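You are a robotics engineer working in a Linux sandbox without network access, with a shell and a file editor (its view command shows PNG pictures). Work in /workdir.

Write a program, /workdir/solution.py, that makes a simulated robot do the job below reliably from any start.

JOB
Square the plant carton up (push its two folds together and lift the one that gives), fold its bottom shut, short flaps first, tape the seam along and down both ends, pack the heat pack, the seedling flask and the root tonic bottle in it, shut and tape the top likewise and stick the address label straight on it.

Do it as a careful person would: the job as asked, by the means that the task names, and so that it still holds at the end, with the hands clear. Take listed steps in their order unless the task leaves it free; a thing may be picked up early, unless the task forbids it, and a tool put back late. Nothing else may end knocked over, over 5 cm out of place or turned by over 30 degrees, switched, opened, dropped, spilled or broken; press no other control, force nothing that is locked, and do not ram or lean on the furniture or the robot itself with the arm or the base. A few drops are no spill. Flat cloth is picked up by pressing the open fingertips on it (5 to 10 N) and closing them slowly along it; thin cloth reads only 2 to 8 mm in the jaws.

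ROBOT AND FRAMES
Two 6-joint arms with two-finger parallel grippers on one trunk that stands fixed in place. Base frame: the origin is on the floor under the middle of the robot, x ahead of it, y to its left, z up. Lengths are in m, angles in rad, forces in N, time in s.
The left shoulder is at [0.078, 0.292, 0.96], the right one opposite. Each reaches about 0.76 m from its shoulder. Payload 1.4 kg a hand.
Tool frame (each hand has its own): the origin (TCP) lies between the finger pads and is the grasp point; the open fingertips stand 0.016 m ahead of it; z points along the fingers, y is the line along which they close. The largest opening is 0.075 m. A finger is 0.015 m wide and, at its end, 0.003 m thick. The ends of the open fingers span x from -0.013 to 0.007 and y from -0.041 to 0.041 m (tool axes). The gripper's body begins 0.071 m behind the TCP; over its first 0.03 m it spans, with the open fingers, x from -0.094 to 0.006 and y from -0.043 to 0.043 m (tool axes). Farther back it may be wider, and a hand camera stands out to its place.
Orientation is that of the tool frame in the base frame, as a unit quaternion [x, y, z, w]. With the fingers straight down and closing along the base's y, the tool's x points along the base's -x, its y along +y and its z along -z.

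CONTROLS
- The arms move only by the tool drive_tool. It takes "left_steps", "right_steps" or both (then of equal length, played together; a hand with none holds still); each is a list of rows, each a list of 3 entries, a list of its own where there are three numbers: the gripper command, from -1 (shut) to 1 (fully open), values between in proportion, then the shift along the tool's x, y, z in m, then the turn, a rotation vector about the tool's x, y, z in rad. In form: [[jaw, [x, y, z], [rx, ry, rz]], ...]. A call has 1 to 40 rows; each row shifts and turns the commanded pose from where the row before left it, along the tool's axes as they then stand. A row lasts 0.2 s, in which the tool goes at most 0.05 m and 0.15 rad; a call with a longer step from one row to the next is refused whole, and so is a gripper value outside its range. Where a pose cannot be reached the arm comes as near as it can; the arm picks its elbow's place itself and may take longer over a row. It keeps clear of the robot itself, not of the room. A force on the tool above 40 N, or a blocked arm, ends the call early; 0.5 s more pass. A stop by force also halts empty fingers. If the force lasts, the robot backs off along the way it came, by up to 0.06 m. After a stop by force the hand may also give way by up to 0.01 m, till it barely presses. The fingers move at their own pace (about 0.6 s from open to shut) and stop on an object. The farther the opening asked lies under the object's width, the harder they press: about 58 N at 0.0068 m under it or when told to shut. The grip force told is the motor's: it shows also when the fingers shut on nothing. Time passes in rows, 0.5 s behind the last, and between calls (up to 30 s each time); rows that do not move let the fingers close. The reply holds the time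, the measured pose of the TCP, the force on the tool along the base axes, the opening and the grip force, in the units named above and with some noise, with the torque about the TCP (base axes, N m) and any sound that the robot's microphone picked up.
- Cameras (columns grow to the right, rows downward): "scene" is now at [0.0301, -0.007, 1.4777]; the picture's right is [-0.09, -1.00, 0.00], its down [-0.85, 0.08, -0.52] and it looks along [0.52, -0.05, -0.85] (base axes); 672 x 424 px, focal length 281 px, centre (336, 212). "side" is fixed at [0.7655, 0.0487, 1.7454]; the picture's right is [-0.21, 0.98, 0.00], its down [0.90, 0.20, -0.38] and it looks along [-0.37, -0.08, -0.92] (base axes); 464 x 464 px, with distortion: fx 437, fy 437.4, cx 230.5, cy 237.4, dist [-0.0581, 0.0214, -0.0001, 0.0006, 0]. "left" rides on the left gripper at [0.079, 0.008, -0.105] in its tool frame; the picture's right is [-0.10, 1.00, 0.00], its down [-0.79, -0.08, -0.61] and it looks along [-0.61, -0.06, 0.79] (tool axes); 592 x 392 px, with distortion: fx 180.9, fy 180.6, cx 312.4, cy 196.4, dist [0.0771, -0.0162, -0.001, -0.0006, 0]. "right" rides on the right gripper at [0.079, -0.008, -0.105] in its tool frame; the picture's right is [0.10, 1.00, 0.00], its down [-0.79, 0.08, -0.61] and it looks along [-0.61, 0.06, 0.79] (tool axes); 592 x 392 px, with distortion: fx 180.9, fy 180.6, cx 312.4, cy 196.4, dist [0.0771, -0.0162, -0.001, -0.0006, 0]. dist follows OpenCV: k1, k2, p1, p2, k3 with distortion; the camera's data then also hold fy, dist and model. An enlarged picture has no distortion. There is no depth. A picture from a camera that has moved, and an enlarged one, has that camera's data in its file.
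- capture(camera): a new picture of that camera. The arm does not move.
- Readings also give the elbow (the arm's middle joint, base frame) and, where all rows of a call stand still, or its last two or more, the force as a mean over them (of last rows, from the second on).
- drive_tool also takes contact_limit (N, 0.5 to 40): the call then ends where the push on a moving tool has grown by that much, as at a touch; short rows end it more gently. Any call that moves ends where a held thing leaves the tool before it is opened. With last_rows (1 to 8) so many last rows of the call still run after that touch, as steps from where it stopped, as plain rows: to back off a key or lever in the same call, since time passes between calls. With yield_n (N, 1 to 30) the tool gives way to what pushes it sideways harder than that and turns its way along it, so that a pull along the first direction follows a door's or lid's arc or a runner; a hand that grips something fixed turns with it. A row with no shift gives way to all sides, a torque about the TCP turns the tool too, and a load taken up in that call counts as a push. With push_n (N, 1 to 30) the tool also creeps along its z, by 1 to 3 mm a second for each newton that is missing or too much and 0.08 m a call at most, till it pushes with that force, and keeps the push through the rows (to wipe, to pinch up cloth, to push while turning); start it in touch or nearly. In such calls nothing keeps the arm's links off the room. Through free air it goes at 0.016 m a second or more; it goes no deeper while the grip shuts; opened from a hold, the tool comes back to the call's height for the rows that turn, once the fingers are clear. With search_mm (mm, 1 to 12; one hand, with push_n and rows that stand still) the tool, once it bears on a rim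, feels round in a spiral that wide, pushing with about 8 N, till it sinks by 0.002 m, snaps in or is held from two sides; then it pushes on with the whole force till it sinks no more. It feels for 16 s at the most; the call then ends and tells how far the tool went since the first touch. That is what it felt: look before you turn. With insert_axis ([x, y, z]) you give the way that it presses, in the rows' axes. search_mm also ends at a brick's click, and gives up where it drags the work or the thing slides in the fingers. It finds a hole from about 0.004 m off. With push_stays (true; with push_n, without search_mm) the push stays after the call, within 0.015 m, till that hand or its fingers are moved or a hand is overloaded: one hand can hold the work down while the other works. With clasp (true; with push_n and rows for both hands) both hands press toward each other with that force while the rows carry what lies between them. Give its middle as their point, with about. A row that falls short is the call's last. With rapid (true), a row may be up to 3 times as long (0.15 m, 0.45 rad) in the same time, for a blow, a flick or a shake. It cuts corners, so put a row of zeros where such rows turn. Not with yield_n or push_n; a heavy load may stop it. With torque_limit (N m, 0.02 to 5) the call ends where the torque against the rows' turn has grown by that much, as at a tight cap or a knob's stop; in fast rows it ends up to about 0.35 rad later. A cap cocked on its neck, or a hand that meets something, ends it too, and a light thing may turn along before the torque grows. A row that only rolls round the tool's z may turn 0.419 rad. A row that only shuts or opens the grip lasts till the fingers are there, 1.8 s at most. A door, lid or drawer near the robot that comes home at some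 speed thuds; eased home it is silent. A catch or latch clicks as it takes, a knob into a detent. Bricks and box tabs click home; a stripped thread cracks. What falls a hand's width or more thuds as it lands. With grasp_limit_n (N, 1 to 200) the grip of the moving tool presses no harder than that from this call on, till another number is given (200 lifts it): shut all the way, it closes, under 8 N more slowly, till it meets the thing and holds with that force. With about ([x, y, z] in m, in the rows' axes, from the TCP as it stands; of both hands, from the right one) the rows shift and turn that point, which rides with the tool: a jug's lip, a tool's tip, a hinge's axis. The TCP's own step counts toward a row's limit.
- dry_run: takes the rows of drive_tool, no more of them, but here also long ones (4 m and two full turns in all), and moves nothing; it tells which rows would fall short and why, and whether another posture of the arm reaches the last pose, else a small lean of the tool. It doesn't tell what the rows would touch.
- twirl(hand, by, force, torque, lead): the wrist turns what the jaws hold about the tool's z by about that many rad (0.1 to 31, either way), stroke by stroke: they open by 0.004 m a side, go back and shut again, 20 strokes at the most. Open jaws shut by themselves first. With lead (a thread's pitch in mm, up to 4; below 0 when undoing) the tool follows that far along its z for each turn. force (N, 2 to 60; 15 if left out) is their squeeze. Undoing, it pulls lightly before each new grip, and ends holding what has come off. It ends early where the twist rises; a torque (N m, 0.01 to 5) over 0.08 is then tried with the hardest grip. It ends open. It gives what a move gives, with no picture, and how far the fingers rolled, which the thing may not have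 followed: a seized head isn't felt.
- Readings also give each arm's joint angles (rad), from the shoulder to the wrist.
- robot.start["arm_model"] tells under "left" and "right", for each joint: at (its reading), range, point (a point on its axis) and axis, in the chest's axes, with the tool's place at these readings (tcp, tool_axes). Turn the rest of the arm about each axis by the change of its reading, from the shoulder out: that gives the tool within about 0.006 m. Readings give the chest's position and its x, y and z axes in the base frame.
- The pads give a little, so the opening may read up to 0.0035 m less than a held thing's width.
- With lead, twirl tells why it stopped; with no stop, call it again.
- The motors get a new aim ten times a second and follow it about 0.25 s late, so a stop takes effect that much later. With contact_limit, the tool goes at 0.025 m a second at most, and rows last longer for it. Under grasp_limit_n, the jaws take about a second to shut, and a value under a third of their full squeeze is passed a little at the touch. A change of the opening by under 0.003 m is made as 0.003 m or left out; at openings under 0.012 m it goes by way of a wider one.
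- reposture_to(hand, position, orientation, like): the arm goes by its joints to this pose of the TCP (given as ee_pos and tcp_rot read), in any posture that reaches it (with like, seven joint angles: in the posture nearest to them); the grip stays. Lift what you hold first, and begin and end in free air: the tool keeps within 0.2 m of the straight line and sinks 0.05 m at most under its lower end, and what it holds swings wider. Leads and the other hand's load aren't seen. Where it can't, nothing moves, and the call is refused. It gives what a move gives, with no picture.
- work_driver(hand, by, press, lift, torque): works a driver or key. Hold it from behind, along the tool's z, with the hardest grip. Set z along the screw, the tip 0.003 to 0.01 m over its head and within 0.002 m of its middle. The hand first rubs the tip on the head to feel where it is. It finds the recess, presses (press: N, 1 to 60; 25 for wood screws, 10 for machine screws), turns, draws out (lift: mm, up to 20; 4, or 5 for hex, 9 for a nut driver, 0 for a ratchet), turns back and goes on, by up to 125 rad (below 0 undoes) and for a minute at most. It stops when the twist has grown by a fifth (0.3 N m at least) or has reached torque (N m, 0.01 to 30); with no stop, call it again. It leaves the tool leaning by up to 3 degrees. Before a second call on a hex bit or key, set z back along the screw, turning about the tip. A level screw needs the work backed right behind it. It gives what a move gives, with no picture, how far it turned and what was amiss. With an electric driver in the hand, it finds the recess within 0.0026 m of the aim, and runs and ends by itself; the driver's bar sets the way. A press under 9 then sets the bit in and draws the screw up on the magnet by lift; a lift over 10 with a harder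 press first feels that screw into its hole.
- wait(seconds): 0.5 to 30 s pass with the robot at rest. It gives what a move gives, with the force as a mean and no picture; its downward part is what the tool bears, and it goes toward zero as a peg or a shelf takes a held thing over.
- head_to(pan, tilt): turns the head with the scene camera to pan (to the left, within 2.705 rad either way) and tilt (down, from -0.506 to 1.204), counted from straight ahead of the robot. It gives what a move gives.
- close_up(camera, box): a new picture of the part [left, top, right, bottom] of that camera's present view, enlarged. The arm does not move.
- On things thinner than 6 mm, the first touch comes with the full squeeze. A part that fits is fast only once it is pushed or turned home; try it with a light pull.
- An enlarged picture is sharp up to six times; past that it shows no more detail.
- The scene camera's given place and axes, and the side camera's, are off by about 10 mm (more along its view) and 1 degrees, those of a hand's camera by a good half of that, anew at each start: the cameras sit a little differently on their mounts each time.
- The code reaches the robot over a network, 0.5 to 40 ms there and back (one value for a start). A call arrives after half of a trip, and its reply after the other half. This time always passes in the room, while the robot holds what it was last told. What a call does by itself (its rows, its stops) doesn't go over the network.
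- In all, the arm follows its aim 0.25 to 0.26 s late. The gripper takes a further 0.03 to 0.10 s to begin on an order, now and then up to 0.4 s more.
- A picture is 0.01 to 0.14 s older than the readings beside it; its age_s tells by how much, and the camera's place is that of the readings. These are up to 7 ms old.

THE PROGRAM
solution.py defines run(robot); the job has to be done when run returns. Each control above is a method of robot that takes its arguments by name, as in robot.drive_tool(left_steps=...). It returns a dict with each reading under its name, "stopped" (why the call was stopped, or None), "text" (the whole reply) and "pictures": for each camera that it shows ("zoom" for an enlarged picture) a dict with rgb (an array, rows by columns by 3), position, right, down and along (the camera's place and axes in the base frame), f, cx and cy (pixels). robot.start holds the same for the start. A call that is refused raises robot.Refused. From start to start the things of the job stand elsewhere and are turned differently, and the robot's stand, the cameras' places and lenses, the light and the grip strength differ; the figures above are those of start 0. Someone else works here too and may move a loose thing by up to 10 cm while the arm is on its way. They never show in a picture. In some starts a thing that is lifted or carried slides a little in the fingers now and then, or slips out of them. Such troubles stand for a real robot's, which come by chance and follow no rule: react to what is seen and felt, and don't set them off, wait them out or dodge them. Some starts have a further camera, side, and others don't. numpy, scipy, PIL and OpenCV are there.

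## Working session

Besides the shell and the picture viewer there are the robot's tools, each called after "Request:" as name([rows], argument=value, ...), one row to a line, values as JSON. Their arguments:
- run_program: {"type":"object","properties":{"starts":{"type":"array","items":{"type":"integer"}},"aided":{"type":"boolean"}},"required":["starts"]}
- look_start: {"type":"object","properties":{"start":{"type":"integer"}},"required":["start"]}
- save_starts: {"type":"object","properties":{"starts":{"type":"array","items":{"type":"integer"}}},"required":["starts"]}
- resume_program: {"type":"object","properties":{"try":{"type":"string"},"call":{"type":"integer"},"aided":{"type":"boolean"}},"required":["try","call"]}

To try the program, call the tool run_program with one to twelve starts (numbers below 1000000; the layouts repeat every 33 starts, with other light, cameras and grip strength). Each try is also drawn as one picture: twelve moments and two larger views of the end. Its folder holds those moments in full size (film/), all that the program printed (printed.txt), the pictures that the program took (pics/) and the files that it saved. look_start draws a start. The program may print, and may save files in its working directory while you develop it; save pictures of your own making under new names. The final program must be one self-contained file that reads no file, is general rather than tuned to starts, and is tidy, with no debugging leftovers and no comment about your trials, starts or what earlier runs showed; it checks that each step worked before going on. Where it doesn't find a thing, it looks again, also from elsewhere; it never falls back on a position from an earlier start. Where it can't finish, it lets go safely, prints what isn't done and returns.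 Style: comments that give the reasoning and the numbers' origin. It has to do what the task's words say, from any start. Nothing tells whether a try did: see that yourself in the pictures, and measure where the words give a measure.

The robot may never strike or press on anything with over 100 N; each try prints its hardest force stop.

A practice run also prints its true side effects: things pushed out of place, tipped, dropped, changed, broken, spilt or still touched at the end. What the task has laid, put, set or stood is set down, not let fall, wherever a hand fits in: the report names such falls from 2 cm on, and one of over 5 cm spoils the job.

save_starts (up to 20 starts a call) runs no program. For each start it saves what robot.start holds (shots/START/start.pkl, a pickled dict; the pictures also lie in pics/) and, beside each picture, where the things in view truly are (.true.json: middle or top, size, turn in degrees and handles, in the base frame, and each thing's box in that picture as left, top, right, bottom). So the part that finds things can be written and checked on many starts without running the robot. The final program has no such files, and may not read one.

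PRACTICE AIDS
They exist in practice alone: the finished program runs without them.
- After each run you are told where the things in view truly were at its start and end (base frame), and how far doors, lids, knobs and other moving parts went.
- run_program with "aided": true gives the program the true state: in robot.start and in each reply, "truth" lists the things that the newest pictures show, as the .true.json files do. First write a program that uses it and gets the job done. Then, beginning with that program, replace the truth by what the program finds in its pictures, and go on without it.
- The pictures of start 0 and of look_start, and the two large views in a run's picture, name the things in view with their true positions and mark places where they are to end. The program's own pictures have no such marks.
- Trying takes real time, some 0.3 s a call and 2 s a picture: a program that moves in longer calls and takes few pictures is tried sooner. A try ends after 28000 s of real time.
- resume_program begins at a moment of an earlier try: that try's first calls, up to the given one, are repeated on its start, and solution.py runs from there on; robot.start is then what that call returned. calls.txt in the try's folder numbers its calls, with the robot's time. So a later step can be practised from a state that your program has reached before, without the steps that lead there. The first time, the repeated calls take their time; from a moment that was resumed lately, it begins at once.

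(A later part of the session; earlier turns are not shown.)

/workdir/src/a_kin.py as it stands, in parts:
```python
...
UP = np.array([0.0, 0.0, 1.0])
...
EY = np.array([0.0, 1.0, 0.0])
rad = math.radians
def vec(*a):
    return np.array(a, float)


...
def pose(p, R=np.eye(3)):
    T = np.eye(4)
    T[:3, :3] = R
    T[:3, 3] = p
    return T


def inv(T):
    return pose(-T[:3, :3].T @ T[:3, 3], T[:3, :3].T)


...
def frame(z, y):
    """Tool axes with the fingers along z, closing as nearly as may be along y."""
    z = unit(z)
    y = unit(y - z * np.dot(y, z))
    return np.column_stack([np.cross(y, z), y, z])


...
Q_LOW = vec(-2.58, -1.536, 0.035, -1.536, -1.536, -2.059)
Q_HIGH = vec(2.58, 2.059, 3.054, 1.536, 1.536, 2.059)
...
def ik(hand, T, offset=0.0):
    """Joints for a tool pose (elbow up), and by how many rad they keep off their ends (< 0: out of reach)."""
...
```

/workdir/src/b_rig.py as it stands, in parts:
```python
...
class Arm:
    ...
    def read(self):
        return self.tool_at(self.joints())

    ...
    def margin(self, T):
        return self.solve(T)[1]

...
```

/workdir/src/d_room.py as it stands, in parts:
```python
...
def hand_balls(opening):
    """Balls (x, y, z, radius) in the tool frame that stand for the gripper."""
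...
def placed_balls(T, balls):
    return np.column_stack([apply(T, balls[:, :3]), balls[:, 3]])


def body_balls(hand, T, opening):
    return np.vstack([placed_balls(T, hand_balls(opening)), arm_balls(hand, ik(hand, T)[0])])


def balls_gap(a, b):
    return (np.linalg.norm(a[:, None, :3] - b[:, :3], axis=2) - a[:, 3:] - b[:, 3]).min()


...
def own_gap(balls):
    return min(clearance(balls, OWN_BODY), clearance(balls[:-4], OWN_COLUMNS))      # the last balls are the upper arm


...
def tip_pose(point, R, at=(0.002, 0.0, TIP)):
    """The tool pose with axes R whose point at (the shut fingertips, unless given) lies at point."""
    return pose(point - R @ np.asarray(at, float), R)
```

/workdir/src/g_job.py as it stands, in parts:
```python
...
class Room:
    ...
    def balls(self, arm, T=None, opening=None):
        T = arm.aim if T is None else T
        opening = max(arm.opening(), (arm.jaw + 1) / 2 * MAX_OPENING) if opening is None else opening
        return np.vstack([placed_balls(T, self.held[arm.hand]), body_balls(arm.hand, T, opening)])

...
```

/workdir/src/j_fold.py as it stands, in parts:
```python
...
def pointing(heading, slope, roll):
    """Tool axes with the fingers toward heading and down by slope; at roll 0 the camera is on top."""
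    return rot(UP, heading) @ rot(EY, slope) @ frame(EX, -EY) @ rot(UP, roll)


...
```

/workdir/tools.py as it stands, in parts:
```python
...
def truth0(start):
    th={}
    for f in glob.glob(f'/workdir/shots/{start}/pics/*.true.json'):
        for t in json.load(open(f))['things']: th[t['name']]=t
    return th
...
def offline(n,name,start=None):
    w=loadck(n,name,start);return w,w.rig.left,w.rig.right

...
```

```bash
cd /workdir; cat src/dev.py tools.py; cat exp/e20.py exp/e21.py
```

```text
import pickle, sys, time as _time
np.set_printoptions(precision=4,suppress=True,linewidth=170)
_LOG=open('log.txt','w')
_REC=[]
_N0=0
_STATE=None
def ncall(): return _N0+len(_REC)
def log(*a):
    print(*a,file=_LOG); _LOG.flush()
_call=Rig.call
def _c(self,name,**args):
    r=_call(self,name,**args)
    _REC.append(dict(n=ncall()+1,name=name,args=args,aim={a.hand:a.aim for a in self.arms},told={a.hand:a.told for a in self.arms},r={k:v for k,v in r.items() if k!='pictures'},last={k:v for k,v in self.reply.items() if k not in('pictures','arm_model','truth','text')},
        pics={c:{a:b for a,b in p.items() if a!='rgb'} for c,p in r['pictures'].items()}))
    if r['stopped'] or 'out of reach' in r['text']:
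        log('  !! call',ncall(),name,r['stopped'],[l for l in r['text'].split('\n') if 'reach' in l])
    return r
Rig.call=_c
def st(tag,*arms,C=None,at=None):
    for a in arms or _W.rig.arms:
        M=a.read();p=apply(M,a.push_at if at is None else at)
        log('[%d]'%ncall(),tag,a.hand[0],'tip',(p if C is None else apply(inv(C),p)).round(4),'m-a',((M[:3,3]-a.aim[:3,3])*1000).round(0),'a%.1f'%math.degrees(apart(M,a.aim)[1]),'F',a.force(),'op %.4f'%a.opening())
def truth(rig,keys=None):
    for r in _REC[::-1]:
        if 'truth' in r['r']: return {t['name']:t for t in r['r']['truth']}
    return {t['name']:t for t in rig.robot.start['truth']}
def tr(rig,tag=''):
    t=truth(rig)
    c=t.get('plant carton',{})
    log('   T',tag,c.get('centre'),c.get('yaw'),c.get('tilt'),{''.join(x[0] for x in k.split()[2:]).replace('bbf','Kb').replace('btf','Kt').replace('fbf','Fb').replace('ftf','Ft').replace('lbf','Lb').replace('ltf','Lt').replace('rbf','Rb').replace('rtf','Rt'):v['now'] for k,v in sorted(t.items()) if 'now' in v and 'plant carton' in k})
def dump():
    pickle.dump(_REC,open('rec.pkl','wb'))
def zoom_at(rig,cam,p,half,name=None):
    if cam not in _W.eyes.wide: _W.eyes.wide[cam]=View(rig.picture(cam))
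    v=_W.eyes.wide[cam] if cam=='side' else _W.eyes.lens(cam)
    u=v.project(np.array(p));r=v.f[0]*half/apply(inv(v.T),p)[2];rx=r*v.size[0]/v.size[1]
    pic=rig.picture(cam,[max(0,u[0]-rx),max(0,u[1]-r),min(v.size[0],u[0]+rx),min(v.size[1],u[1]+r)])
    if name: cv2.imwrite(name+'.png',pic['rgb'][:,:,::-1])
    return pic
def snap(rig,name,p=(0.42,0.03,0.82),half=0.22,cams=('scene','side')):
    ims=[]
    for cam in cams:
        try:
            if cam in HANDS: im=rig.picture(cam)['rgb']
            else: im=zoom_at(rig,cam,p,half)['rgb']
        except Exception as e:
            log('snap',cam,e); continue
        ims.append(cv2.resize(im,(im.shape[1]*424//im.shape[0],424),interpolation=cv2.INTER_AREA))
    im=np.hstack(ims)[:,:,::-1].copy()
    cv2.putText(im,name+' [%d]'%ncall(),(5,18),0,0.6,(0,255,255),2)
    cv2.imwrite('s_%03d_%s.png'%(ncall(),name),im)
def note(*a): log('[%d]'%ncall(),*a)
class W: pass
import io
class _P(pickle.Pickler):
    def persistent_id(self,o):
        if o is _W.rig.robot: return 'robot'
        if isinstance(o,type) and globals().get(o.__name__) is o and o.__name__ in _OWN: return 'c:'+o.__name__
        if isinstance(o,np.ndarray) and o.ndim==3 and o.dtype==np.uint8: return 'img'
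def _load(b,robot):
    class U(pickle.Unpickler):
        def persistent_load(self,k): return robot if k=='robot' else None if k=='img' else globals()[k[2:]]
    return U(io.BytesIO(b)).load()
def ckpt(w,name):
    reply=w.rig.reply;w.rig.reply={k:v for k,v in reply.items() if k not in('pictures','arm_model','truth','text')}
    f=io.BytesIO();_P(f,4).dump(w.__dict__);w.rig.reply=reply
    pickle.dump((ncall(),f.getvalue()),open('ck_%s.pkl'%name,'wb'))
    log('CKPT',name,ncall())
_OWN=('Carton','Gun','Thing','Room','Rig','Arm','Eyes','View','Job')
def run(robot):
    global _N0
    w=Job.__new__(Job) if 'Job' in globals() else W()
    if _STATE:
        _N0,b=pickle.loads(_STATE);w.__dict__.update(_load(b,robot))
        if 'left_ee_pos' in robot.start: w.rig.reply=robot.start
    elif 'Job' in globals(): w.__init__(robot)
    else:
        w.rig=Rig(robot); w.eyes=Eyes(w.rig)
    global _W; _W=w
    try: main(w)
    except Exception:
        import traceback; log(traceback.format_exc()); print('EXC',traceback.format_exc()[-200:])
    finally: dump()
def true_things(rig):
    t=truth(rig);out={}
    for k in ('heat pack','seedling flask','root tonic bottle','label feeder','address label','green tape gun'):
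        if k in t: out[k]=Thing(flat_pose(*t[k]['centre'][:2],rad(t[k]['yaw']),t[k]['centre'][2]),np.array(t[k]['size'])/2,k[0] in 'sr')
    return out
def gaps(a,T,things={},op=None):
    b=body_balls(a.hand,T,a.opening() if op is None else op)
    return 'm%.2f own%.0f '%(a.margin(T),own_gap(b)*1000)+' '.join('%s %.0f'%(k.split()[-1],t.gap(b)*1000) for k,t in things.items() if t.gap(b)<0.03)+' z%.0f'%(((b[:,2]-b[:,3]).min()-TABLE)*1000)
def cheat(w,off=(0.006,0.003)):
    if not hasattr(w,'things'): Room.__init__(w,w.rig)
    w.eyes.look()
    names={'heat pack':'heat pack','seedling flask':'flask','root tonic bottle':'bottle','label feeder':'feeder','address label':'label','green tape gun':'gun'}
    for k,t in true_things(w.rig).items():
        t.T[:2,3]+=off;w.things[names[k]]=t
    if 'label' in w.things:
        l=w.things['label'];w.things['feeder']=Thing(pose(l.T[:3,3]*(1,1,0)+(0,0,0.7775),l.T[:3,:3])@pose((0,0.026,0)),(0.06,0.059,0.0375))
    log({k:t.T[:3,3].round(3).tolist() for k,t in w.things.items()})
import json,glob,pickle,os,sys
for f in sorted(glob.glob('/workdir/src/[a-d]_*.py'))+sorted(glob.glob('/workdir/src/[e-y]_*.py')): exec(compile(open(f).read(),f,'exec'))
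np.set_printoptions(precision=4,suppress=True,linewidth=170)
def lastrun(k=1): return sorted(glob.glob('/workdir/runs/*'),key=lambda s:int(s.split('/')[-1].split('_')[0]))[-k]
def rundir(n): return glob.glob('/workdir/runs/%03d_*'%n)[0]
def loadpic(f):
    d=json.load(open(f[:-4]+'.json')); d['rgb']=cv2.imread(f)[:,:,::-1].copy(); return d
def save(im,f='/tmp/a.png'): cv2.imwrite(f,im[:,:,::-1] if im.ndim==3 else im)
def ortho(v,x0,x1,y0,y1,z,res=0.0005,grid=0.05):
    xs=np.arange(x1,x0,-res);ys=np.arange(y1,y0,-res)
    P=np.stack(np.broadcast_arrays(xs[:,None],ys[None,:],z),-1)
    im=v.sample(v.rgb,P)
    if grid:
        for x in np.arange(math.ceil(x0/grid)*grid,x1,grid):
            r=int(round((x1-x)/res));cv2.line(im,(0,r),(im.shape[1],r),(0,255,255),1) if 0 else im.__setitem__((slice(r,r+1),slice(None,None,6)),(0,255,255));cv2.putText(im,'%.2f'%x,(0,r-2),0,0.4,(255,255,0),1)
        for y in np.arange(math.ceil(y0/grid)*grid,y1,grid):
            c=int(round((y1-y)/res));im[::6,c:c+1]=(0,255,255);cv2.putText(im,'%.2f'%y,(c+2,12),0,0.4,(255,255,0),1)
    return im
def note(*a): print(*a)
def rundir(n,start=None): return glob.glob('/workdir/runs/%03d_start%s'%(n,'*' if start is None else start))[0]
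def recpics(R):
    """records of a run with their pictures attached"""
    rec=pickle.load(open(R+'/rec.pkl','rb'));fs=sorted((f for f in glob.glob(R+'/pics/*.png') if not os.path.basename(f).startswith('000')),key=lambda f:int(os.path.basename(f).split('_')[0]))
    rs=[r for r in rec if r['pics']];fs=fs[len(fs)-len(rs):]
    for r,f in zip(rs,fs): r['file']=f
    return rs
def mpose(r,h): return pose(r['last'][h+'_ee_pos'],Rotation.from_quat(r['last'][h+'_tcp_rot']).as_matrix())
def truth0(start):
    th={}
    for f in glob.glob(f'/workdir/shots/{start}/pics/*.true.json'):
        for t in json.load(open(f))['things']: th[t['name']]=t
    return th
def true_flat(start):
    t=truth0(start)['plant carton inside'];yaw=rad(t['yaw']+90)
    return vec(*apply(flat_pose(*t['top'][:2],yaw),(0.0495,-0.075,0))[:2],yaw)

class _W: pass
def loadck(n,name,start=None):
    import io
    N0,b=pickle.load(open(rundir(n,start)+'/ck_%s.pkl'%name,'rb'));w=Job.__new__(Job) if 'Job' in globals() else _W()
    class U(pickle.Unpickler):
        def persistent_load(self,k): return None if k in('robot','img') else globals()[k[2:]]
    w.__dict__.update(U(io.BytesIO(b)).load());return w
def recview(w,r):
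    """calibrated View of a recorded picture"""
    w.rig.reply=r['last'];return w.eyes.placed(r['args']['camera'],loadpic(r['file']))
def planeview(v,M,a0,a1,b0,b1,z,res=0.00025,grid=0.01,lab=2):
    a=np.arange(a0,a1,res);b=np.arange(b0,b1,res)
    P=np.stack(np.broadcast_arrays(a[None,:],b[:,None],z),-1)
    im=v.sample(v.rgb,apply(M,P));k=int(round(grid/res))
    for i in range(0,len(a),k):
        im[::4,i]=(0,255,255)
        if i%(k*lab)==0: cv2.putText(im,'%d'%round(a[i]*1000),(i,10),0,0.35,(255,255,0))
    for i in range(0,len(b),k):
        im[i,::4]=(0,255,255)
        if i%(k*lab)==0: cv2.putText(im,'%d'%round(b[i]*1000),(0,i),0,0.35,(255,255,0))
    return im
def things0(start):
    t=truth0(start);out={}
    for k in ('heat pack','seedling flask','root tonic bottle','label feeder','address label','green tape gun'):
        if k in t: out[k]=Thing(flat_pose(*t[k]['centre'][:2],rad(t[k]['yaw']),t[k]['centre'][2]),np.array(t[k]['size'])/2,k[0] in 'sr')
    return out
def job0(start):
    w=Job.__new__(Job);names={'heat pack':'heat pack','seedling flask':'flask','root tonic bottle':'bottle','label feeder':'feeder','address label':'label','green tape gun':'gun'}
    w.things={names[k]:t for k,t in things0(start).items()}
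    l=w.things['label'];w.things['feeder']=Thing(pose(l.T[:3,3]*(1,1,0)+(0,0,0.7775),l.T[:3,:3])@pose((0,0.026,0)),(0.06,0.059,0.0375))
    return w
def offline(n,name,start=None):
    w=loadck(n,name,start);return w,w.rig.left,w.rig.right

import traceback
WARN={};NOTES=[]
def _warn(kind,v):
    fn=[f for f in traceback.extract_stack() if '/src/' in f.filename and '/b_rig' not in f.filename and '/g_job' not in f.filename]
    k=(fn[-1].name+':%d'%fn[-1].lineno if fn else '?',kind);WARN[k]=min(WARN.get(k,9),v)
def _setreply(rig):
    for a in rig.arms:
        T=fk(a.hand,a.solve(a.aim)[0]);rig.reply[a.hand+'_ee_pos']=T[:3,3];rig.reply[a.hand+'_tcp_rot']=Rotation.from_matrix(T[:3,:3]).as_quat()
        rig.reply[a.hand+'_opening']=max((a.jaw+1)/2*MAX_OPENING,getattr(a,'holds',0));rig.reply[a.hand+'_contact_force']=[0,0,0]
def _mockplay(self,paths,pushes=None,**o):
    w=self.job;n=max(len(p) for p in paths.values())
    for i in range(n):
        for a,p in paths.items(): a.aim=p[min(i,len(p)-1)]
        _setreply(self);B={a:w.balls(a) for a in self.arms}
        g=balls_gap(*B.values())
        if g<-0.004: _warn('arms',g)
        for a in paths:
            if a.margin(a.aim)<0.03: _warn(a.hand+' margin',a.margin(a.aim))
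            if own_gap(B[a])<0.02: _warn(a.hand+' own',own_gap(B[a]))
            for k,t in w.things.items():
                if k!='carton' and t.gap(B[a])<0.003: _warn(a.hand+' '+k,t.gap(B[a]))
    self.rows+=n+3
    return None
def mock(start=None,w=None):
    Rig.play=_mockplay;Rig.call=lambda *a,**k:None
    if w is None:
        w=job0(start);things=w.things;rig=Rig.__new__(Rig);rig.reply={}
        for h in HANDS: rig.reply.update({h+'_ee_pos':PARK[h][:3,3],h+'_tcp_rot':Rotation.from_matrix(PARK[h][:3,:3]).as_quat(),h+'_opening':0.075})
        rig.left,rig.right=rig.arms=[Arm(rig,h) for h in HANDS];w.rig=rig;w.eyes=None;Room.__init__(w,rig);w.things=things
        w.set_carton(lying(flat_pose(*true_flat(start)),FLAT_ANGLE))
    w.rig.job=w;w.rig.rows=0
    def see(guess=None,shear=False):
        if guess is not None: w.set_carton(guess)
        return 0.0
    w.see_carton=see
    def sf(eyes):
        C=w.carton.as_flat();return vec(C[0,3],C[1,3],math.atan2(C[1,0],C[0,0])),None
    globals()['see_flat']=sf;globals()['note']=lambda *a:NOTES.append(' '.join(str(np.round(x,3)) if isinstance(x,(float,np.ndarray)) else str(x) for x in a));NOTES.clear()
    WARN.clear();return w
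def warns(): return '; '.join('%s %s %.3f'%(*k,v) for k,v in WARN.items())
def why(w,arm,way,cartons,op):
    names=['joint','own','table']+[k for k in w.things if k!='carton'];out=[]
    depth=(TIP-hand_balls(op)[:,2])/0.07
    for T,c in zip(way,cartons):
        g=w.gaps(arm,T,('arm','carton'),op);cg=c.gaps(w.balls(arm,T,op)[len(w.held[arm.hand]):]);cg[:len(depth)]=np.where(depth>0.2,cg[:len(depth)]/np.clip(depth,0.2,1),1)
        q=arm.solve(T)[0];m=np.minimum(q-Q_LOW,Q_HIGH-q);n=names[g.argmin()]
        if n=='joint': n='q%d'%(m.argmin()+1) if m.min()/8<g.min()+1e-4 else 'reach'
        out.append('%s %.0f'%((n,g.min()*1000) if g.min()<cg.min() else ('c%d'%cg.argmin(),cg.min()*1000)))
    return ' | '.join(out)
def gun_truth(rig):
    g=truth(rig)['green tape gun'];log('   G',g['centre'],g['yaw'],g['tilt'],g.get('handles'))
    return flat_pose(*(vec(*g['handles'][0][:2])+(0.006,0.003)),rad(g['yaw']),g['handles'][0][2])
def main(w):
    rig,eyes=w.rig,w.eyes
    L,R=rig.arms
    eyes.look();G=gun_truth(rig)
    L.jaw=SHUT
    T=pose((0.33,0.60,0.80),rot(UP,0.8)@frame(-UP,EY))
    L.swing(shifted(T,0.1*UP));L.move(T);L.move(shifted(T,-0.04*UP));st('a',L);L.move(shifted(T,-0.06*UP),step=0.005);st('bench',L)
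    L.move(shifted(T,0.1*UP))
    L.jaw=OPEN
    nat=pose((0.04,0,-0.004),frame(-UP,EY))
    L.swing(shifted(G@nat,0.12*UP));L.move(shifted(G@nat,0.03*UP));L.settle();L.move(G@nat,step=0.01);st('at',L)
    L.grip(SHUT);st('grip',L)
    L.weight=4.0;L.weight_at=apply(inv(nat),(0.115,0.015,0))
    L.move_by(0.13*UP);st('up',L);snap(rig,'up',L.aim[:3,3],0.25);gun_truth(rig)
    G2=flat_pose(0.21,0.62,rad(-35),G[2,3])
    L.swing(shifted(G2@nat,0.13*UP));L.move(shifted(G2@nat,0.02*UP));st('over',L);snap(rig,'over',L.aim[:3,3],0.25);gun_truth(rig)
    ckpt(w,'over')
def gun_truth(rig):
    g=truth(rig)['green tape gun'];log('   G',g['centre'],g['yaw'],g['tilt'],g.get('handles'))
    return flat_pose(*(vec(*g['handles'][0][:2])+(0.006,0.003)),rad(g['yaw']),g['handles'][0][2])
RC=vec(0.236,-0.033,0)
def gun_at(c,s,al):
    g=-UP*math.cos(al)+s*math.sin(al);n=-s*math.cos(al)-UP*math.sin(al)
    R=np.column_stack([g,n,np.cross(g,n)])
    return pose(c-R@RC,R)
def main(w):
    rig,eyes=w.rig,w.eyes
    L,R=rig.arms
    L.move_by(-0.02*UP,step=0.005);L.weight=0;L.move(L.aim);st('down',L)
    L.grip(OPEN);L.move_by(0.1*UP);eyes.look();G=gun_truth(rig)
    flip=pose((0.04,0,-0.004),frame(-UP,-EY));log('margin',L.margin(G@flip))
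    L.swing(shifted(G@flip,0.1*UP));L.move(shifted(G@flip,0.03*UP));L.settle();L.move(G@flip,step=0.01);L.settle();st('at',L)
    snap(rig,'at',L.aim[:3,3],0.2,('scene','left'))
    L.grip(SHUT);st('grip',L)
    L.weight=4.0;L.weight_at=apply(inv(flip),(0.115,0.015,0))
    L.move_by(0.2*UP);st('up',L);eyes.look();gun_truth(rig)
    s=vec(math.cos(1.2),math.sin(1.2),0);c=vec(0.45,-0.06,0.7525+0.012)
    L.push_at=apply(inv(flip),RC)
    def T(t,h,al): return gun_at(c+t*s+h*UP,s,rad(al))@flip
    L.swing(T(0,0.2,-20));L.move(T(0,0.02,-20));L.settle();st('above',L)
    snap(rig,'above',c,0.08,('scene','left'));gun_truth(rig)
    ckpt(w,'above')
    L.move(T(0,0.0,-20),step=0.005);st('touch',L);L.move(L.aim,push=-5*UP);st('press',L);snap(rig,'press',c,0.08,('scene','left'))
    for t in (0.03,0.06,0.1):
        L.move(T(t,0,-20),step=0.01,push=-5*UP);st('roll',L)
    snap(rig,'roll',c+0.05*s,0.1,('scene','left'));tr(rig)
    ckpt(w,'rolled')
    L.move(T(0.1,0.03,-20),step=0.01);st('lift',L);snap(rig,'lift',c+0.05*s,0.1,('scene','left'));tr(rig)
    L.move(T(0.13,0.06,-20),step=0.01);st('lift',L);snap(rig,'lift2',c+0.05*s,0.1,('scene','left'));tr(rig)
    log(rig.reply['text'][:1500])
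```

```bash
cd /workdir; cat src/i_turn.py; ls runs/057_start17 runs/026_start17 runs/028_start17; ./mont 2 700 runs/057_start17/s_*short.png runs/026_start17/s_*above.png runs/026_start17/s_*at.png runs/026_start17/s_*roll.png
```

```text
# ------------------------------------------------------- turning the carton over

CLASP = 7               # N from each side: ten times what the carton's weight needs
CLASP_OPENING = 0.05
LEVEL = 0.19            # sine of the fingers' slope: steeper than 15 degrees, their tips slide on an upright wall
TIP_CORNER = {1: vec(0.007, 0, TIP), -1: vec(-0.0065, 0, TIP)}       # on the camera's side and on the other; the pads grip there


def level_frame(carton):
    """At the carton's middle: y along its long walls, z up."""
    u = unit(carton.T[:3, 0] * (1, 1, 0))
    return pose(carton.T[:3, 3], np.column_stack([np.cross(u, UP), u, UP]))


def heading_of(carton):
    return math.atan2(carton.T[1, 0], carton.T[0, 0])


def carton_way(carton, xy, heading, roll, lift, count):
    """The carton on its way up, round by roll about its long axis, and down at its new place."""
    R0, swing, way = carton.T[:3, :3], heading - heading_of(carton), []
    for s in np.linspace(0, 1, count):
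        R = rot(UP, s * swing) @ rot(level_frame(carton)[:3, 1], s * roll) @ R0
        way.append(Carton(R, carton.T[:2, 3] + s * (np.asarray(xy) - carton.T[:2, 3]), carton.angle, carton.flaps))
    top = max(c.T[2, 3] for c in way) + lift
    heights = np.interp(np.linspace(0, 1, count), (0, 0.35, 0.65, 1), (way[0].T[2, 3] + lift, top, top, way[-1].T[2, 3] + lift))
    return [carton] + [c.moved(shifted(c.T, max(z - c.T[2, 3], lift) * UP)) for c, z in zip(way, heights)] + [way[-1]]


def clasp_way(hand, cartons, pitch, x, z, inward, camera_in):
    """The hand's poses with both fingertips on a short wall of each of these cartons.

    The hand swivels about the line between its fingertips, to point at least that far inward and to stay near level.
    """
    s, first, way = SIDE[hand], inv(cartons[0].T) @ level_frame(cartons[0]), []
    for c in cartons:
        T = c.T @ first
        slope = abs((T[:3, :3] @ rot(EY, pitch))[2, 0])
        a = max(inward, math.acos(LEVEL / max(slope, LEVEL)))
        way.append(T @ tip_pose(vec(x, s * END, z), rot(EY, pitch) @ rot(UP, -s * a) @ frame(EX, -s * camera_in * UP),
                                TIP_CORNER[camera_in]))
    return way


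def clasp_holds(carton, roll):
    """For each spot on the short walls, the holds there. Both hands must press at the same spot, or the carton spins.

    The two fingertips stand along the wall's length where they can: that keeps the soft tube from shearing.
    """
    if abs(carton.T[2, 2]) > 0.7:
        spots = ((0.0, 0.015), (-0.03, 0.015), (0.03, 0.015))
    else:
        spots = ((-0.02, 0.025), (-0.03, 0.04), (0.0, 0.04))
    return [[(rad(pitch), x, z, rad(inward), camera_in)
             for camera_in in (-1, 1) for inward in (60, 70, 80) for pitch in (0, 15, -15, -30, -45)] for x, z in spots]


class Turning(Squaring):
    """The carton is carried and turned between both hands, as it is too wide for one and too light to grip hard."""

    def plan_carry(self, xy, heading, roll):
        states, best = carton_way(self.carton, xy, heading, roll, 0.02, 4), (-1.0, None)
        for holds in clasp_holds(self.carton, roll):
            i, k, room = self.best_ways({arm: [clasp_way(arm.hand, states, *hold) for hold in holds] for arm in self.rig.arms},
                                        states, dict.fromkeys(self.rig.arms, CLASP_OPENING), 0.015)
            note("carry", i, k, room)
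            if room > best[0]:
                best = (room, (holds[i], holds[k]))
            if room > 0.012:
                break
        return best

    def carry_carton(self, xy, heading, roll, holds):
        arms, way = self.rig.arms, carton_way(self.carton, xy, heading, roll, 0.02, 25)
        paths = {arm: clasp_way(arm.hand, way, *hold) for arm, hold in zip(arms, holds)}

        def go(steps, force, away=0.0):
            return self.rig.play({arm: [shifted(paths[arm][i], away * SIDE[arm.hand] * way[i].T[:3, 0]) for i in steps] for arm in arms},
                                 {arm: [-force * SIDE[arm.hand] * way[i].T[:3, 0] for i in steps] for arm in arms})

        for arm, hold in zip(arms, holds):
            arm.jaw, arm.push_at = jaw_for(CLASP_OPENING), TIP_CORNER[hold[-1]]
            self.travel(arm, shifted(paths[arm][0], 0.015 * SIDE[arm.hand] * way[0].T[:3, 0] + 0.02 * UP))
        go([0, 0], 0, 0.008)
        for arm in arms:
            arm.settle(0.002)
        go([0, 0], 0)
        go([0, 0], CLASP)
        if DEBUG: DEBUG("clasped")
        go(range(14), CLASP)
        if DEBUG: DEBUG("mid")
        go(range(14, len(way) - 1), CLASP)
        if DEBUG: DEBUG("turned")
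        self.rig.move_both(*(shifted(paths[arm][-1], -0.002 * UP) for arm in arms), step=0.005, pushes=[arm.push for arm in arms])
        go([-1, -1], 0)
        go([-1, -1], 0, 0.02)
        self.set_carton(way[-1])
runs/026_start17:
calls.txt
ck_above.pkl
ck_rolled.pkl
film
film.png
log.txt
pics
printed.txt
rec.pkl
s_081_at.png
s_092_above.png
s_096_press.png
s_101_roll.png
s_104_lift.png
s_107_lift2.png
solution.py

runs/028_start17:
calls.txt
film
film.png
log.txt
pics
printed.txt
rec.pkl
s_102_a-20_8.png
s_110_a20_8.png
s_118_a20_8.png
solution.py

runs/057_start17:
calls.txt
ck_short.pkl
film
film.png
log.txt
pics
printed.txt
rec.pkl
s_182_at.png
s_188_f90.png
s_214_short.png
solution.py
```

View /tmp/a.png

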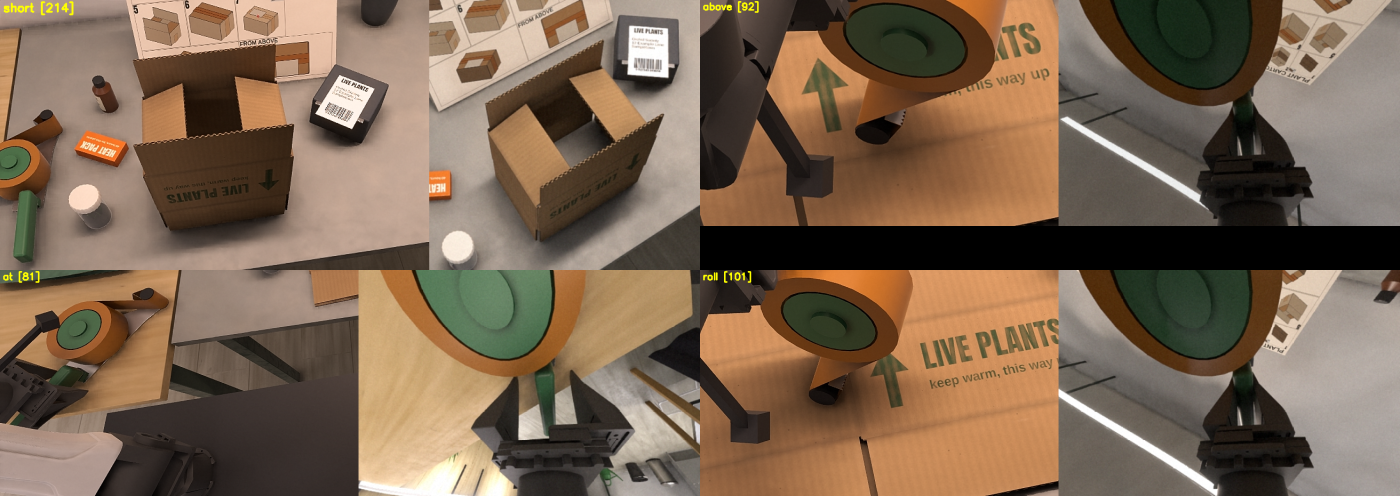

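```bash
cd /workdir; cat exp/gunkin.py; cat src/a_kin.py | sed -n 60,142p; python3 - <<'E'
exec(open('tools.py').read())
t=truth0(17)
for k,v in t.items(): print(k,{a:b for a,b in v.items() if a not in('name','box')})
E
```

```text
exec(open('tools.py').read())
RC=vec(0.236,-0.033,0)
def grasp(beta,g0):
    # tool pose in gun frame
    return pose((g0,0,0),frame(vec(math.cos(beta),0,-math.sin(beta)),EY))
def gun_at(c,s,al):
    # roller centre c, advance s, alpha_top
    wv=np.cross(UP,s)   # w x UP = s -> w = UP x s
    g0,n0=-UP,-s
    g=g0*math.cos(al)-n0*math.sin(al);n=n0*math.cos(al)+g0*math.sin(al)
    R=np.column_stack([g,n,np.cross(g,n)])
    return pose(c-R@RC,R)
def path(c,psi,H):
    s=vec(math.cos(psi),math.sin(psi),0);c=vec(*c,H);e=0.1135+0.012
    return [gun_at(c-e*s-0.045*UP,s,rad(-12)),gun_at(c-e*s,s,rad(-15)),gun_at(c-0.11*s+0.012*UP,s,rad(-20)),gun_at(c+0.012*UP,s,rad(-35)),gun_at(c+0.11*s+0.012*UP,s,rad(-52)),gun_at(c+e*s-0.05*UP,s,rad(-52)),gun_at(c+e*s-0.05*UP,s,rad(-28))]


def frame(z, y):
    """Tool axes with the fingers along z, closing as nearly as may be along y."""
    z = unit(z)
    y = unit(y - z * np.dot(y, z))
    return np.column_stack([np.cross(y, z), y, z])


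def blend(A, B, s):
    R = A[:3, :3] @ cv2.Rodrigues(rotvec(A[:3, :3].T @ B[:3, :3]) * s)[0]
    return pose(A[:3, 3] + s * (B[:3, 3] - A[:3, 3]), R)


def apart(A, B):
    """Distance and angle between two poses."""
    return (np.linalg.norm(A[:3, 3] - B[:3, 3]), np.linalg.norm(rotvec(A[:3, :3].T @ B[:3, :3])))


# ---------------------------------------------------------------- kinematics
# Link lengths and joint ranges are those of robot.start["arm_model"], turned to the zero posture.
# Joints are kept here in one sense for both arms: yaw (to the left), shoulder, elbow, wrist pitch,
# wrist yaw and roll.

SIDE = {"left": 1.0, "right": -1.0}
BASE_X, BASE_Y, SHOULDER_R, SHOULDER_Z = 0.06, 0.30, 0.02, 0.96
UPPER, FORE, FORE_BEND = 0.264, math.hypot(0.245, 0.06), math.atan2(0.06, 0.245)
WRIST, HAND_Z, HAND_X = 0.074, 0.1663, 0.044
Q_LOW = vec(-2.58, -1.536, 0.035, -1.536, -1.536, -2.059)
Q_HIGH = vec(2.58, 2.059, 3.054, 1.536, 1.536, 2.059)
TOOL_AT_ZERO = np.array([[0, 0, 1], [0, 1, 0], [-1, 0, 0]], float)


def joints_of(hand, reading):
    s, r = SIDE[hand], reading
    return vec(-s * r[0], r[1], r[3], r[4], s * (r[5] - math.pi / 2), -s * r[6])


def reading_of(hand, q):
    s = SIDE[hand]
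    return [float(v) for v in (-s * q[0], q[1], 0.0, q[2], q[3], s * q[4] + math.pi / 2, -s * q[5])]


def chain(hand, q):
    """Tool pose, and a point and an axis of each joint."""
    R1 = rot(UP, q[0])
    side = R1[:, 1]
    base = vec(BASE_X, SIDE[hand] * BASE_Y, SHOULDER_Z)
    shoulder = base + SHOULDER_R * R1[:, 0]
    elbow = shoulder + UPPER * (R1 @ vec(math.sin(q[1]), 0, math.cos(q[1])))
    a = q[1] + q[2] - FORE_BEND
    pitch_joint = elbow + FORE * (R1 @ vec(math.sin(a), 0, math.cos(a)))
    R4 = R1 @ rot(EY, q[1] + q[2] + q[3] - math.pi / 2)
    wrist = pitch_joint + WRIST * R4[:, 0]
    R6 = R4 @ rot(UP, q[4]) @ rot(EX, q[5]) @ TOOL_AT_ZERO
    T = pose(wrist + HAND_Z * R6[:, 2] + HAND_X * R6[:, 0], R6)
    return (T, np.array([base, shoulder, elbow, pitch_joint, wrist, wrist]),
            np.array([UP, side, side, side, R4[:, 2], R6[:, 2]]))


def fk(hand, q):
    return chain(hand, q)[0]


def ik(hand, T, offset=0.0):
    """Joints for a tool pose (elbow up), and by how many rad they keep off their ends (< 0: out of reach)."""
    w = T[:3, 3] - HAND_Z * T[:3, 2] - HAND_X * T[:3, 0] - (BASE_X, SIDE[hand] * BASE_Y, SHOULDER_Z)
    yaw = math.atan2(w[1], w[0])
    c, s = math.cos(yaw), math.sin(yaw)
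    M = np.array([[c, s, 0], [-s, c, 0], [0, 0, 1]]) @ T[:3, :3] @ TOOL_AT_ZERO.T
    pitch = math.atan2(-M[2, 0], M[0, 0])
    r = math.hypot(w[0], w[1]) - SHOULDER_R - WRIST * math.cos(pitch)
    z = w[2] + WRIST * math.sin(pitch)
    d = math.hypot(r, z)
    bend = math.acos(min(1.0, max(-1.0, (d * d - UPPER ** 2 - FORE ** 2) / (2 * UPPER * FORE))))
    q2 = math.atan2(r, z) - math.atan2(FORE * math.sin(bend), UPPER + FORE * math.cos(bend))
    q3 = bend + FORE_BEND
    q = vec(yaw, q2, q3, wrap(pitch - q2 - q3 + math.pi / 2), math.asin(min(1.0, max(-1.0, M[1, 0]))),
            math.atan2(-M[1, 2], M[1, 1]))
    margin = min((q - offset - Q_LOW).min(), (Q_HIGH - q + offset).min())
    # A stretched elbow is stiff to steer, so the last centimetres of reach count as a joint's end too.
    return q, min(margin, (UPPER + FORE - 0.004 - d) * 10)

plant carton {'centre': [0.467, 0.049, 0.742], 'size': [0.22, 0.111, 0.004], 'yaw': -86.0, 'tilt': 0, 'foot_top_z': [0.74, 0.743]}
heat pack {'centre': [0.593, 0.217, 0.751], 'size': [0.09, 0.05, 0.022], 'yaw': 60.0, 'tilt': 0, 'foot_top_z': [0.74, 0.762]}
plant carton inside {'top': [0.418, 0.046, 0.818], 'size': [0.208, 0.138], 'yaw': -86.0}
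seedling flask {'centre': [0.442, 0.234, 0.779], 'size': [0.053, 0.053, 0.079], 'yaw': 173.0, 'tilt': 0, 'foot_top_z': [0.74, 0.819]}
root tonic bottle {'centre': [0.711, 0.214, 0.781], 'size': [0.038, 0.038, 0.082], 'yaw': 143.0, 'tilt': 0, 'foot_top_z': [0.74, 0.822]}
address label {'centre': [0.585, -0.263, 0.815], 'size': [0.076, 0.114, 0.0], 'yaw': -128.0, 'tilt': 0, 'foot_top_z': [0.814, 0.816]}
plant carton back bottom flap {'centre': [0.383, -0.106, 0.751], 'handles': [[0.356, -0.143, 0.751]], 'moves': 'turns', 'axis': [0.06, -1.0, 0.0], 'pivot': [0.421, -0.104, 0.751], 'now': 0.0, 'shut_open': [90.0, 0.0]}
plant carton front bottom flap {'centre': [0.374, 0.044, 0.742], 'handles': [[0.342, 0.077, 0.742]], 'moves': 'turns', 'axis': [-0.06, 1.0, 0.0], 'pivot': [0.412, 0.046, 0.742], 'now': 0.0, 'shut_open': [90.0, 0.0]}
plant carton left bottom flap {'centre': [0.375, 0.079, 0.748], 'handles': [[0.347, 0.053, 0.749]], 'moves': 'turns', 'axis': [0.06, -1.0, 0.03], 'pivot': [0.414, 0.081, 0.748], 'now': 0.0, 'shut_open': [90.0, 0.0]}
plant carton back wall {'centre': [0.477, -0.1, 0.751], 'moves': 'turns', 'axis': [-1.0, -0.06, 0.0], 'pivot': [0.484, -0.21, 0.749], 'now': 178.0, 'shut_open': [90.0, 0.0]}
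plant carton left wall {'centre': [0.465, 0.085, 0.748], 'moves': 'turns', 'axis': [-1.0, -0.06, 0.0], 'pivot': [0.47, 0.01, 0.749], 'now': 2.0, 'shut_open': [90.0, 0.0]}
plant carton back top flap {'centre': [0.57, -0.094, 0.751], 'handles': [[0.6, -0.092, 0.751]], 'moves': 'turns', 'axis': [-0.06, 1.0, 0.0], 'pivot': [0.532, -0.097, 0.751], 'now': 0.0, 'shut_open': [90.0, 0.0]}
plant carton front top flap {'centre': [0.561, 0.055, 0.742], 'handles': [[0.591, 0.057, 0.742]], 'moves': 'turns', 'axis': [0.06, -1.0, 0.0], 'pivot': [0.523, 0.053, 0.742], 'now': 0.0, 'shut_open': [90.0, 0.0]}
plant carton left top flap {'centre': [0.555, 0.09, 0.748], 'handles': [[0.585, 0.092, 0.748]], 'moves': 'turns', 'axis': [-0.06, 1.0, -0.03], 'pivot': [0.517, 0.088, 0.748], 'now': 0.0, 'shut_open': [90.0, 0.0]}
green tape gun {'centre': [0.517, 0.37, 0.769], 'size': [0.307, 0.125, 0.058], 'yaw': 1.0, 'tilt': 0, 'foot_top_z': [0.74, 0.798], 'handles': [[0.424, 0.351, 0.769]]}
```

```bash
cd /workdir; cat > exp/k1.py <<'E'
exec(open('tools.py').read())
RC=vec(0.236,-0.033,0)
def gun_at(c,s,al):
    g=-UP*math.cos(al)+s*math.sin(al);n=-s*math.cos(al)-UP*math.sin(al)
    R=np.column_stack([g,n,np.cross(g,n)])
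    return pose(c-R@RC,R)
def path(c,psi,H):
    s=vec(math.cos(psi),math.sin(psi),0);c=vec(*c,H);e=0.1135+0.012
    return [gun_at(c-e*s-0.05*UP,s,rad(0)),gun_at(c-e*s,s,rad(0)),gun_at(c-0.07*s+0.012*UP,s,rad(-5)),gun_at(c+0.012*UP,s,rad(-35)),gun_at(c+0.11*s+0.012*UP,s,rad(-55)),gun_at(c+e*s-0.07*UP,s,rad(-55)),gun_at(c+e*s-0.07*UP,s,rad(-28))]
flip=pose((0.04,0,-0.004),frame(-UP,-EY))
for psi in (20,30,40,50,60):
  print('psi',psi)
  for x in (0.40,0.44,0.48,0.52):
    row=''
    for y in (-0.08,-0.04,0,0.04,0.08):
      for H in (0.93,0.8545):
        P=[G@flip for G in path((x,y),rad(psi),H)]
        m=[ik('left',T)[1] for T in P];i=int(np.argmin(m));q=ik('left',P[i])[0];mm=np.minimum(q-Q_LOW,Q_HIGH-q)
        own=min(own_gap(body_balls('left',T,0.022)) for T in P)
        row+='%5.2f@%d%s%s'%(m[i],i,'q%d'%(mm.argmin()+1) if mm.min()<m[i]+1e-6 else 'r ','!' if own<0.02 else ' ')
      row+='|'
    print(x,row)
E
python3 exp/k1.py
```

```text
psi 20
0.4  0.15@4r   0.23@5r  | 0.22@4r   0.31@5r  | 0.27@4r   0.35@0q3 | 0.29@4r   0.24@0q3 | 0.25@5q5  0.15@0q3!|
0.44 -0.23@4r  -0.16@5r  |-0.16@4r  -0.09@5r  |-0.12@4r  -0.05@5r  |-0.10@4r  -0.03@5r  |-0.10@4r  -0.04@5r  |
0.48 -0.61@4r  -0.55@5r  |-0.54@4r  -0.49@5r  |-0.50@4r  -0.45@5r  |-0.48@4r  -0.43@5r  |-0.49@4r  -0.44@5r  |
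0.52 -0.99@4r  -0.94@5r  |-0.92@4r  -0.88@5r  |-0.89@4r  -0.85@5r  |-0.87@4r  -0.83@5r  |-0.88@5r  -0.84@5r  |
psi 30
0.4  0.65@4r   0.55@0q4 | 0.58@5q5  0.51@0q4 | 0.50@5q5  0.44@0q3 | 0.43@5q5  0.31@0q3 | 0.35@5q5  0.20@0q3!|
0.44  0.27@4r   0.38@5r  | 0.32@4r   0.43@5r  | 0.35@4r   0.45@5r  | 0.35@4r   0.39@0q3 | 0.32@4r   0.29@0q3 |
0.48 -0.10@4r  -0.02@5r  |-0.06@4r   0.03@5r  |-0.03@4r   0.05@5r  |-0.04@4r   0.04@5r  |-0.06@4r   0.00@5r  |
0.52 -0.49@4r  -0.41@5r  |-0.44@4r  -0.37@5r  |-0.42@4r  -0.35@5r  |-0.42@4r  -0.36@5r  |-0.45@4r  -0.39@5r  |
psi 40
0.4  0.71@5q4  0.50@5q4 | 0.70@5q4  0.49@5q4 | 0.62@5q5  0.49@5q4 | 0.54@5q5  0.42@0q3 | 0.45@5q5  0.30@0q3 |
0.44  0.78@5q5  0.61@0q4 | 0.70@5q5  0.56@0q4 | 0.63@5q5  0.52@0q4 | 0.55@5q5  0.50@0q3 | 0.47@5q5  0.37@0q3 |
0.48  0.42@4r   0.55@5r  | 0.46@4r   0.58@5r  | 0.46@4r   0.54@0q4 | 0.44@4r   0.52@0q4 | 0.39@4r   0.47@0q3 |
0.52  0.04@4r   0.15@5r  | 0.08@4r   0.18@5r  | 0.08@4r   0.18@5r  | 0.06@4r   0.15@5r  | 0.02@4r   0.10@5r  |
psi 50
0.4  0.58@5q4  0.33@5q4 | 0.57@5q4  0.32@5q4 | 0.58@5q4  0.33@5q4 | 0.59@5q4  0.34@5q4 | 0.56@5q5  0.37@5q4 |
0.44  0.66@5q4  0.44@5q4 | 0.66@5q4  0.43@5q4 | 0.66@5q4  0.44@5q4 | 0.67@5q5  0.45@5q4 | 0.58@5q5  0.48@5q4 |
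0.48  0.77@5q4  0.56@5q4 | 0.76@5q4  0.55@5q4 | 0.76@5q5  0.56@5q4 | 0.68@5q5  0.54@0q4 | 0.60@5q5  0.52@0q4 |
0.52  0.58@4r   0.70@5q4 | 0.61@4r   0.68@0q4 | 0.61@4r   0.62@0q4 | 0.57@4r   0.57@0q4 | 0.51@4r   0.54@0q4 |
psi 60
0.4  0.47@5q4  0.17@5q4 | 0.47@5q4  0.16@5q4 | 0.48@5q4  0.17@5q4 | 0.49@5q4  0.19@5q4 | 0.51@5q4  0.22@5q4 |
0.44  0.54@5q4  0.27@5q4 | 0.54@5q4  0.27@5q4 | 0.54@5q4  0.28@5q4 | 0.55@5q4  0.29@5q4 | 0.57@5q4  0.32@5q4 |
0.48  0.62@5q4  0.38@5q4 | 0.62@5q4  0.38@5q4 | 0.62@5q4  0.38@5q4 | 0.63@5q4  0.40@5q4 | 0.65@5q4  0.43@5q4 |
0.52  0.57@1r   0.50@5q4 | 0.71@5q4  0.49@5q4 | 0.71@5q4  0.50@5q4 | 0.73@5q4  0.52@5q4 | 0.75@5q4  0.54@5q4 |
```

```bash
cd /workdir; cat > exp/k2.py <<'E'
exec(open('exp/k1.py').read().split('for psi in')[0])
def gun_balls():
    b=[(g,0,0,0.017) for g in np.linspace(-0.045,0.075,6)]
    b+=[(0.13+0.044*math.cos(a),0.027+0.044*math.sin(a),z,0.011) for a in np.arange(14)*math.pi/7 for z in(-0.019,0,0.019)]
    b+=[(0.13,0.027,0,0.03)]
    b+=[(g,n,z,0.012) for g,n in((0.236,-0.033),(0.215,-0.018),(0.19,-0.02),(0.195,0.005)) for z in(-0.017,0,0.017)]
    return np.array(b)
w,L,R=offline(57,'short')
w.things={};w.held['left']=placed_balls(inv(flip),gun_balls())
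for psi in (30,40,50):
  for x,y in ((0.42,0),(0.46,-0.04),(0.46,0),(0.46,0.04),(0.50,0),(0.50,-0.04)):
   out=''
   for H in (0.93,0.8545):
    P=[G@flip for G in path((x,y),rad(psi),H)];B=[w.balls(L,T,0.022) for T in P]
    s=vec(math.cos(rad(psi)),math.sin(rad(psi)),0)
    for name,BB,ts in (('A',B[:3],(0.09,0.06,0.03)),('C',B[4:],(0,-0.03,-0.06))):
      res=[]
      for t in ts:
       for h in (-50,-25,0,25,50):
        for slope in (90,75,60,45):
          for roll in (0,180):
            T=tip_pose(vec(x,y,H)+t*s,pointing(rad(psi+h),rad(slope),rad(roll)))
            b=w.balls(R,T,0.075)
            res.append((min(R.margin(T)/8,own_gap(b)-0.015,min(balls_gap(b,k) for k in BB)-0.015),t,h,slope,roll))
      res.sort(reverse=True);out+=' | %s %3.0f t%.2f h%d s%d r%d'%(name,res[0][0]*1000,*res[0][1:])
   print(psi,x,y,out)
E
python3 exp/k2.py
```

```text
30 0.42 0  | A  -3 t0.06 h50 s45 r180 | C 100 t-0.06 h0 s45 r180 | A  -1 t0.09 h50 s45 r180 | C  88 t-0.06 h25 s45 r180
30 0.46 -0.04  | A  -7 t0.06 h50 s60 r0 | C 108 t-0.06 h0 s45 r180 | A  -7 t0.06 h50 s60 r0 | C  88 t-0.06 h25 s45 r180
30 0.46 0  | A  -8 t0.06 h50 s45 r180 | C 108 t-0.06 h0 s45 r180 | A  -5 t0.06 h50 s45 r180 | C  88 t-0.06 h25 s45 r180
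30 0.46 0.04  | A  -2 t0.06 h50 s45 r180 | C 108 t-0.06 h0 s45 r180 | A   0 t0.06 h50 s45 r180 | C  88 t-0.06 h25 s45 r180
30 0.5 0  | A -11 t0.03 h50 s45 r180 | C 108 t-0.06 h0 s45 r180 | A  -9 t0.06 h50 s45 r180 | C 107 t-0.06 h0 s45 r180
30 0.5 -0.04  | A  -7 t0.06 h50 s45 r0 | C 108 t-0.06 h0 s45 r180 | A  -3 t0.06 h50 s60 r0 | C 108 t-0.06 h0 s45 r180
40 0.42 0  | A  -4 t0.06 h50 s45 r0 | C 108 t-0.06 h0 s45 r180 | A  -4 t0.06 h50 s45 r0 | C  88 t-0.06 h25 s45 r180
40 0.46 -0.04  | A -14 t0.06 h50 s45 r0 | C 108 t-0.06 h0 s45 r180 | A  -8 t0.06 h50 s45 r0 | C  97 t-0.06 h0 s45 r180
40 0.46 0  | A  -4 t0.06 h50 s45 r0 | C 108 t-0.06 h0 s45 r180 | A  -4 t0.06 h50 s45 r0 | C 105 t-0.06 h0 s45 r180
40 0.46 0.04  | A  -8 t0.06 h50 s45 r0 | C 108 t-0.06 h0 s45 r180 | A  -4 t0.06 h50 s60 r0 | C 105 t-0.06 h0 s45 r180
40 0.5 0  | A -19 t0.03 h50 s60 r0 | C 108 t-0.06 h0 s45 r180 | A  -4 t0.06 h50 s45 r0 | C 107 t-0.06 h0 s45 r180
40 0.5 -0.04  | A -21 t0.03 h50 s45 r0 | C 108 t-0.06 h0 s45 r180 | A -16 t0.06 h50 s45 r0 | C 108 t-0.06 h0 s45 r180
50 0.42 0  | A -21 t0.03 h50 s45 r0 | C 108 t-0.06 h0 s45 r180 | A -17 t0.06 h50 s45 r0 | C  92 t-0.06 h0 s45 r180
50 0.46 -0.04  | A -26 t0.03 h50 s45 r0 | C 108 t-0.06 h0 s45 r180 | A -23 t0.03 h50 s45 r0 | C 102 t-0.06 h0 s45 r180
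50 0.46 0  | A -21 t0.03 h50 s45 r0 | C 108 t-0.06 h0 s45 r180 | A -21 t0.03 h50 s45 r0 | C 108 t-0.06 h0 s45 r180
50 0.46 0.04  | A -21 t0.03 h50 s45 r0 | C 108 t-0.06 h0 s45 r180 | A -17 t0.06 h50 s45 r0 | C 107 t-0.06 h0 s45 r180
50 0.5 0  | A -42 t0.03 h25 s45 r0 | C 108 t-0.06 h0 s45 r180 | A -21 t0.03 h50 s45 r0 | C 106 t-0.06 h0 s45 r180
50 0.5 -0.04  | A -44 t0.03 h50 s45 r0 | C 108 t-0.06 h0 s45 r180 | A -30 t0.03 h50 s45 r0 | C 107 t-0.06 h0 s45 r180
```

```bash
cd /workdir; cat > exp/k3.py <<'E'
exec(open('exp/k2.py').read().split('for psi in')[0])
nh=len(hand_balls(0));ng=len(gun_balls())
def part(i,g): 
    if i<g: return 'gun%d'%i
    i-=g
    return 'arm%d'%(i-nh) if i>=nh else 'cam' if i>=nh-6 else 'body' if i>=nh-25 else 'fing'
for psi in (30,40,50):
  for x,y in ((0.42,0),(0.46,0.0),(0.50,0)):
   for H in (0.93,0.8545):
    out=''
    s=vec(math.cos(rad(psi)),math.sin(rad(psi)),0);c=vec(x,y,H);e=0.1255
    for beta in (0,15,30):
      P=[gun_at(p,s,rad(beta))@flip for p in (c-e*s-0.05*UP,c-e*s,c-0.085*s+0.012*UP)];BB=[w.balls(L,T,0.022) for T in P];ml=min(L.margin(T) for T in P)
      res=[];K=np.vstack(BB)
      for t in (0.09,0.06,0.03):
       for h in (0,25,40,55,65):
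        for slope in (90,75,60,45,30):
          for roll in (0,180):
            T=tip_pose(vec(x,y,H)+t*s,pointing(rad(psi+h),rad(slope),rad(roll)))
            b=w.balls(R,T,0.075)
            D=np.linalg.norm(b[:,None,:3]-K[:,:3],axis=2)-b[:,3:]-K[:,3];i,k=np.unravel_index(D.argmin(),D.shape)
            top=(b[20:,2]-b[20:,3]).min()-H
            res.append((min(R.margin(T)/8,D.min()-0.015,top+0.03),t,h,slope,roll,part(i,0),part(k%len(BB[0]),ng)) )
      res.sort(reverse=True);out+=' |b%d m%.2f %3.0f t%.2f h%d s%d r%d %s %s'%(beta,ml,res[0][0]*1000,*res[0][1:])
    print(psi,x,H,out)
E
python3 exp/k3.py
```

```text
Traceback (most recent call last):
  File "/workdir/exp/k3.py", line 1, in <module>
    exec(open('exp/k2.py').read().split('for psi in')[0])
    ~~~~^^^^^^^^^^^^^^^^^^^^^^^^^^^^^^^^^^^^^^^^^^^^^^^^^
  File "<string>", line 1
    exec(open('exp/k1.py').read().split('
                                        ^
SyntaxError: unterminated string literal (detected at line 1)
```

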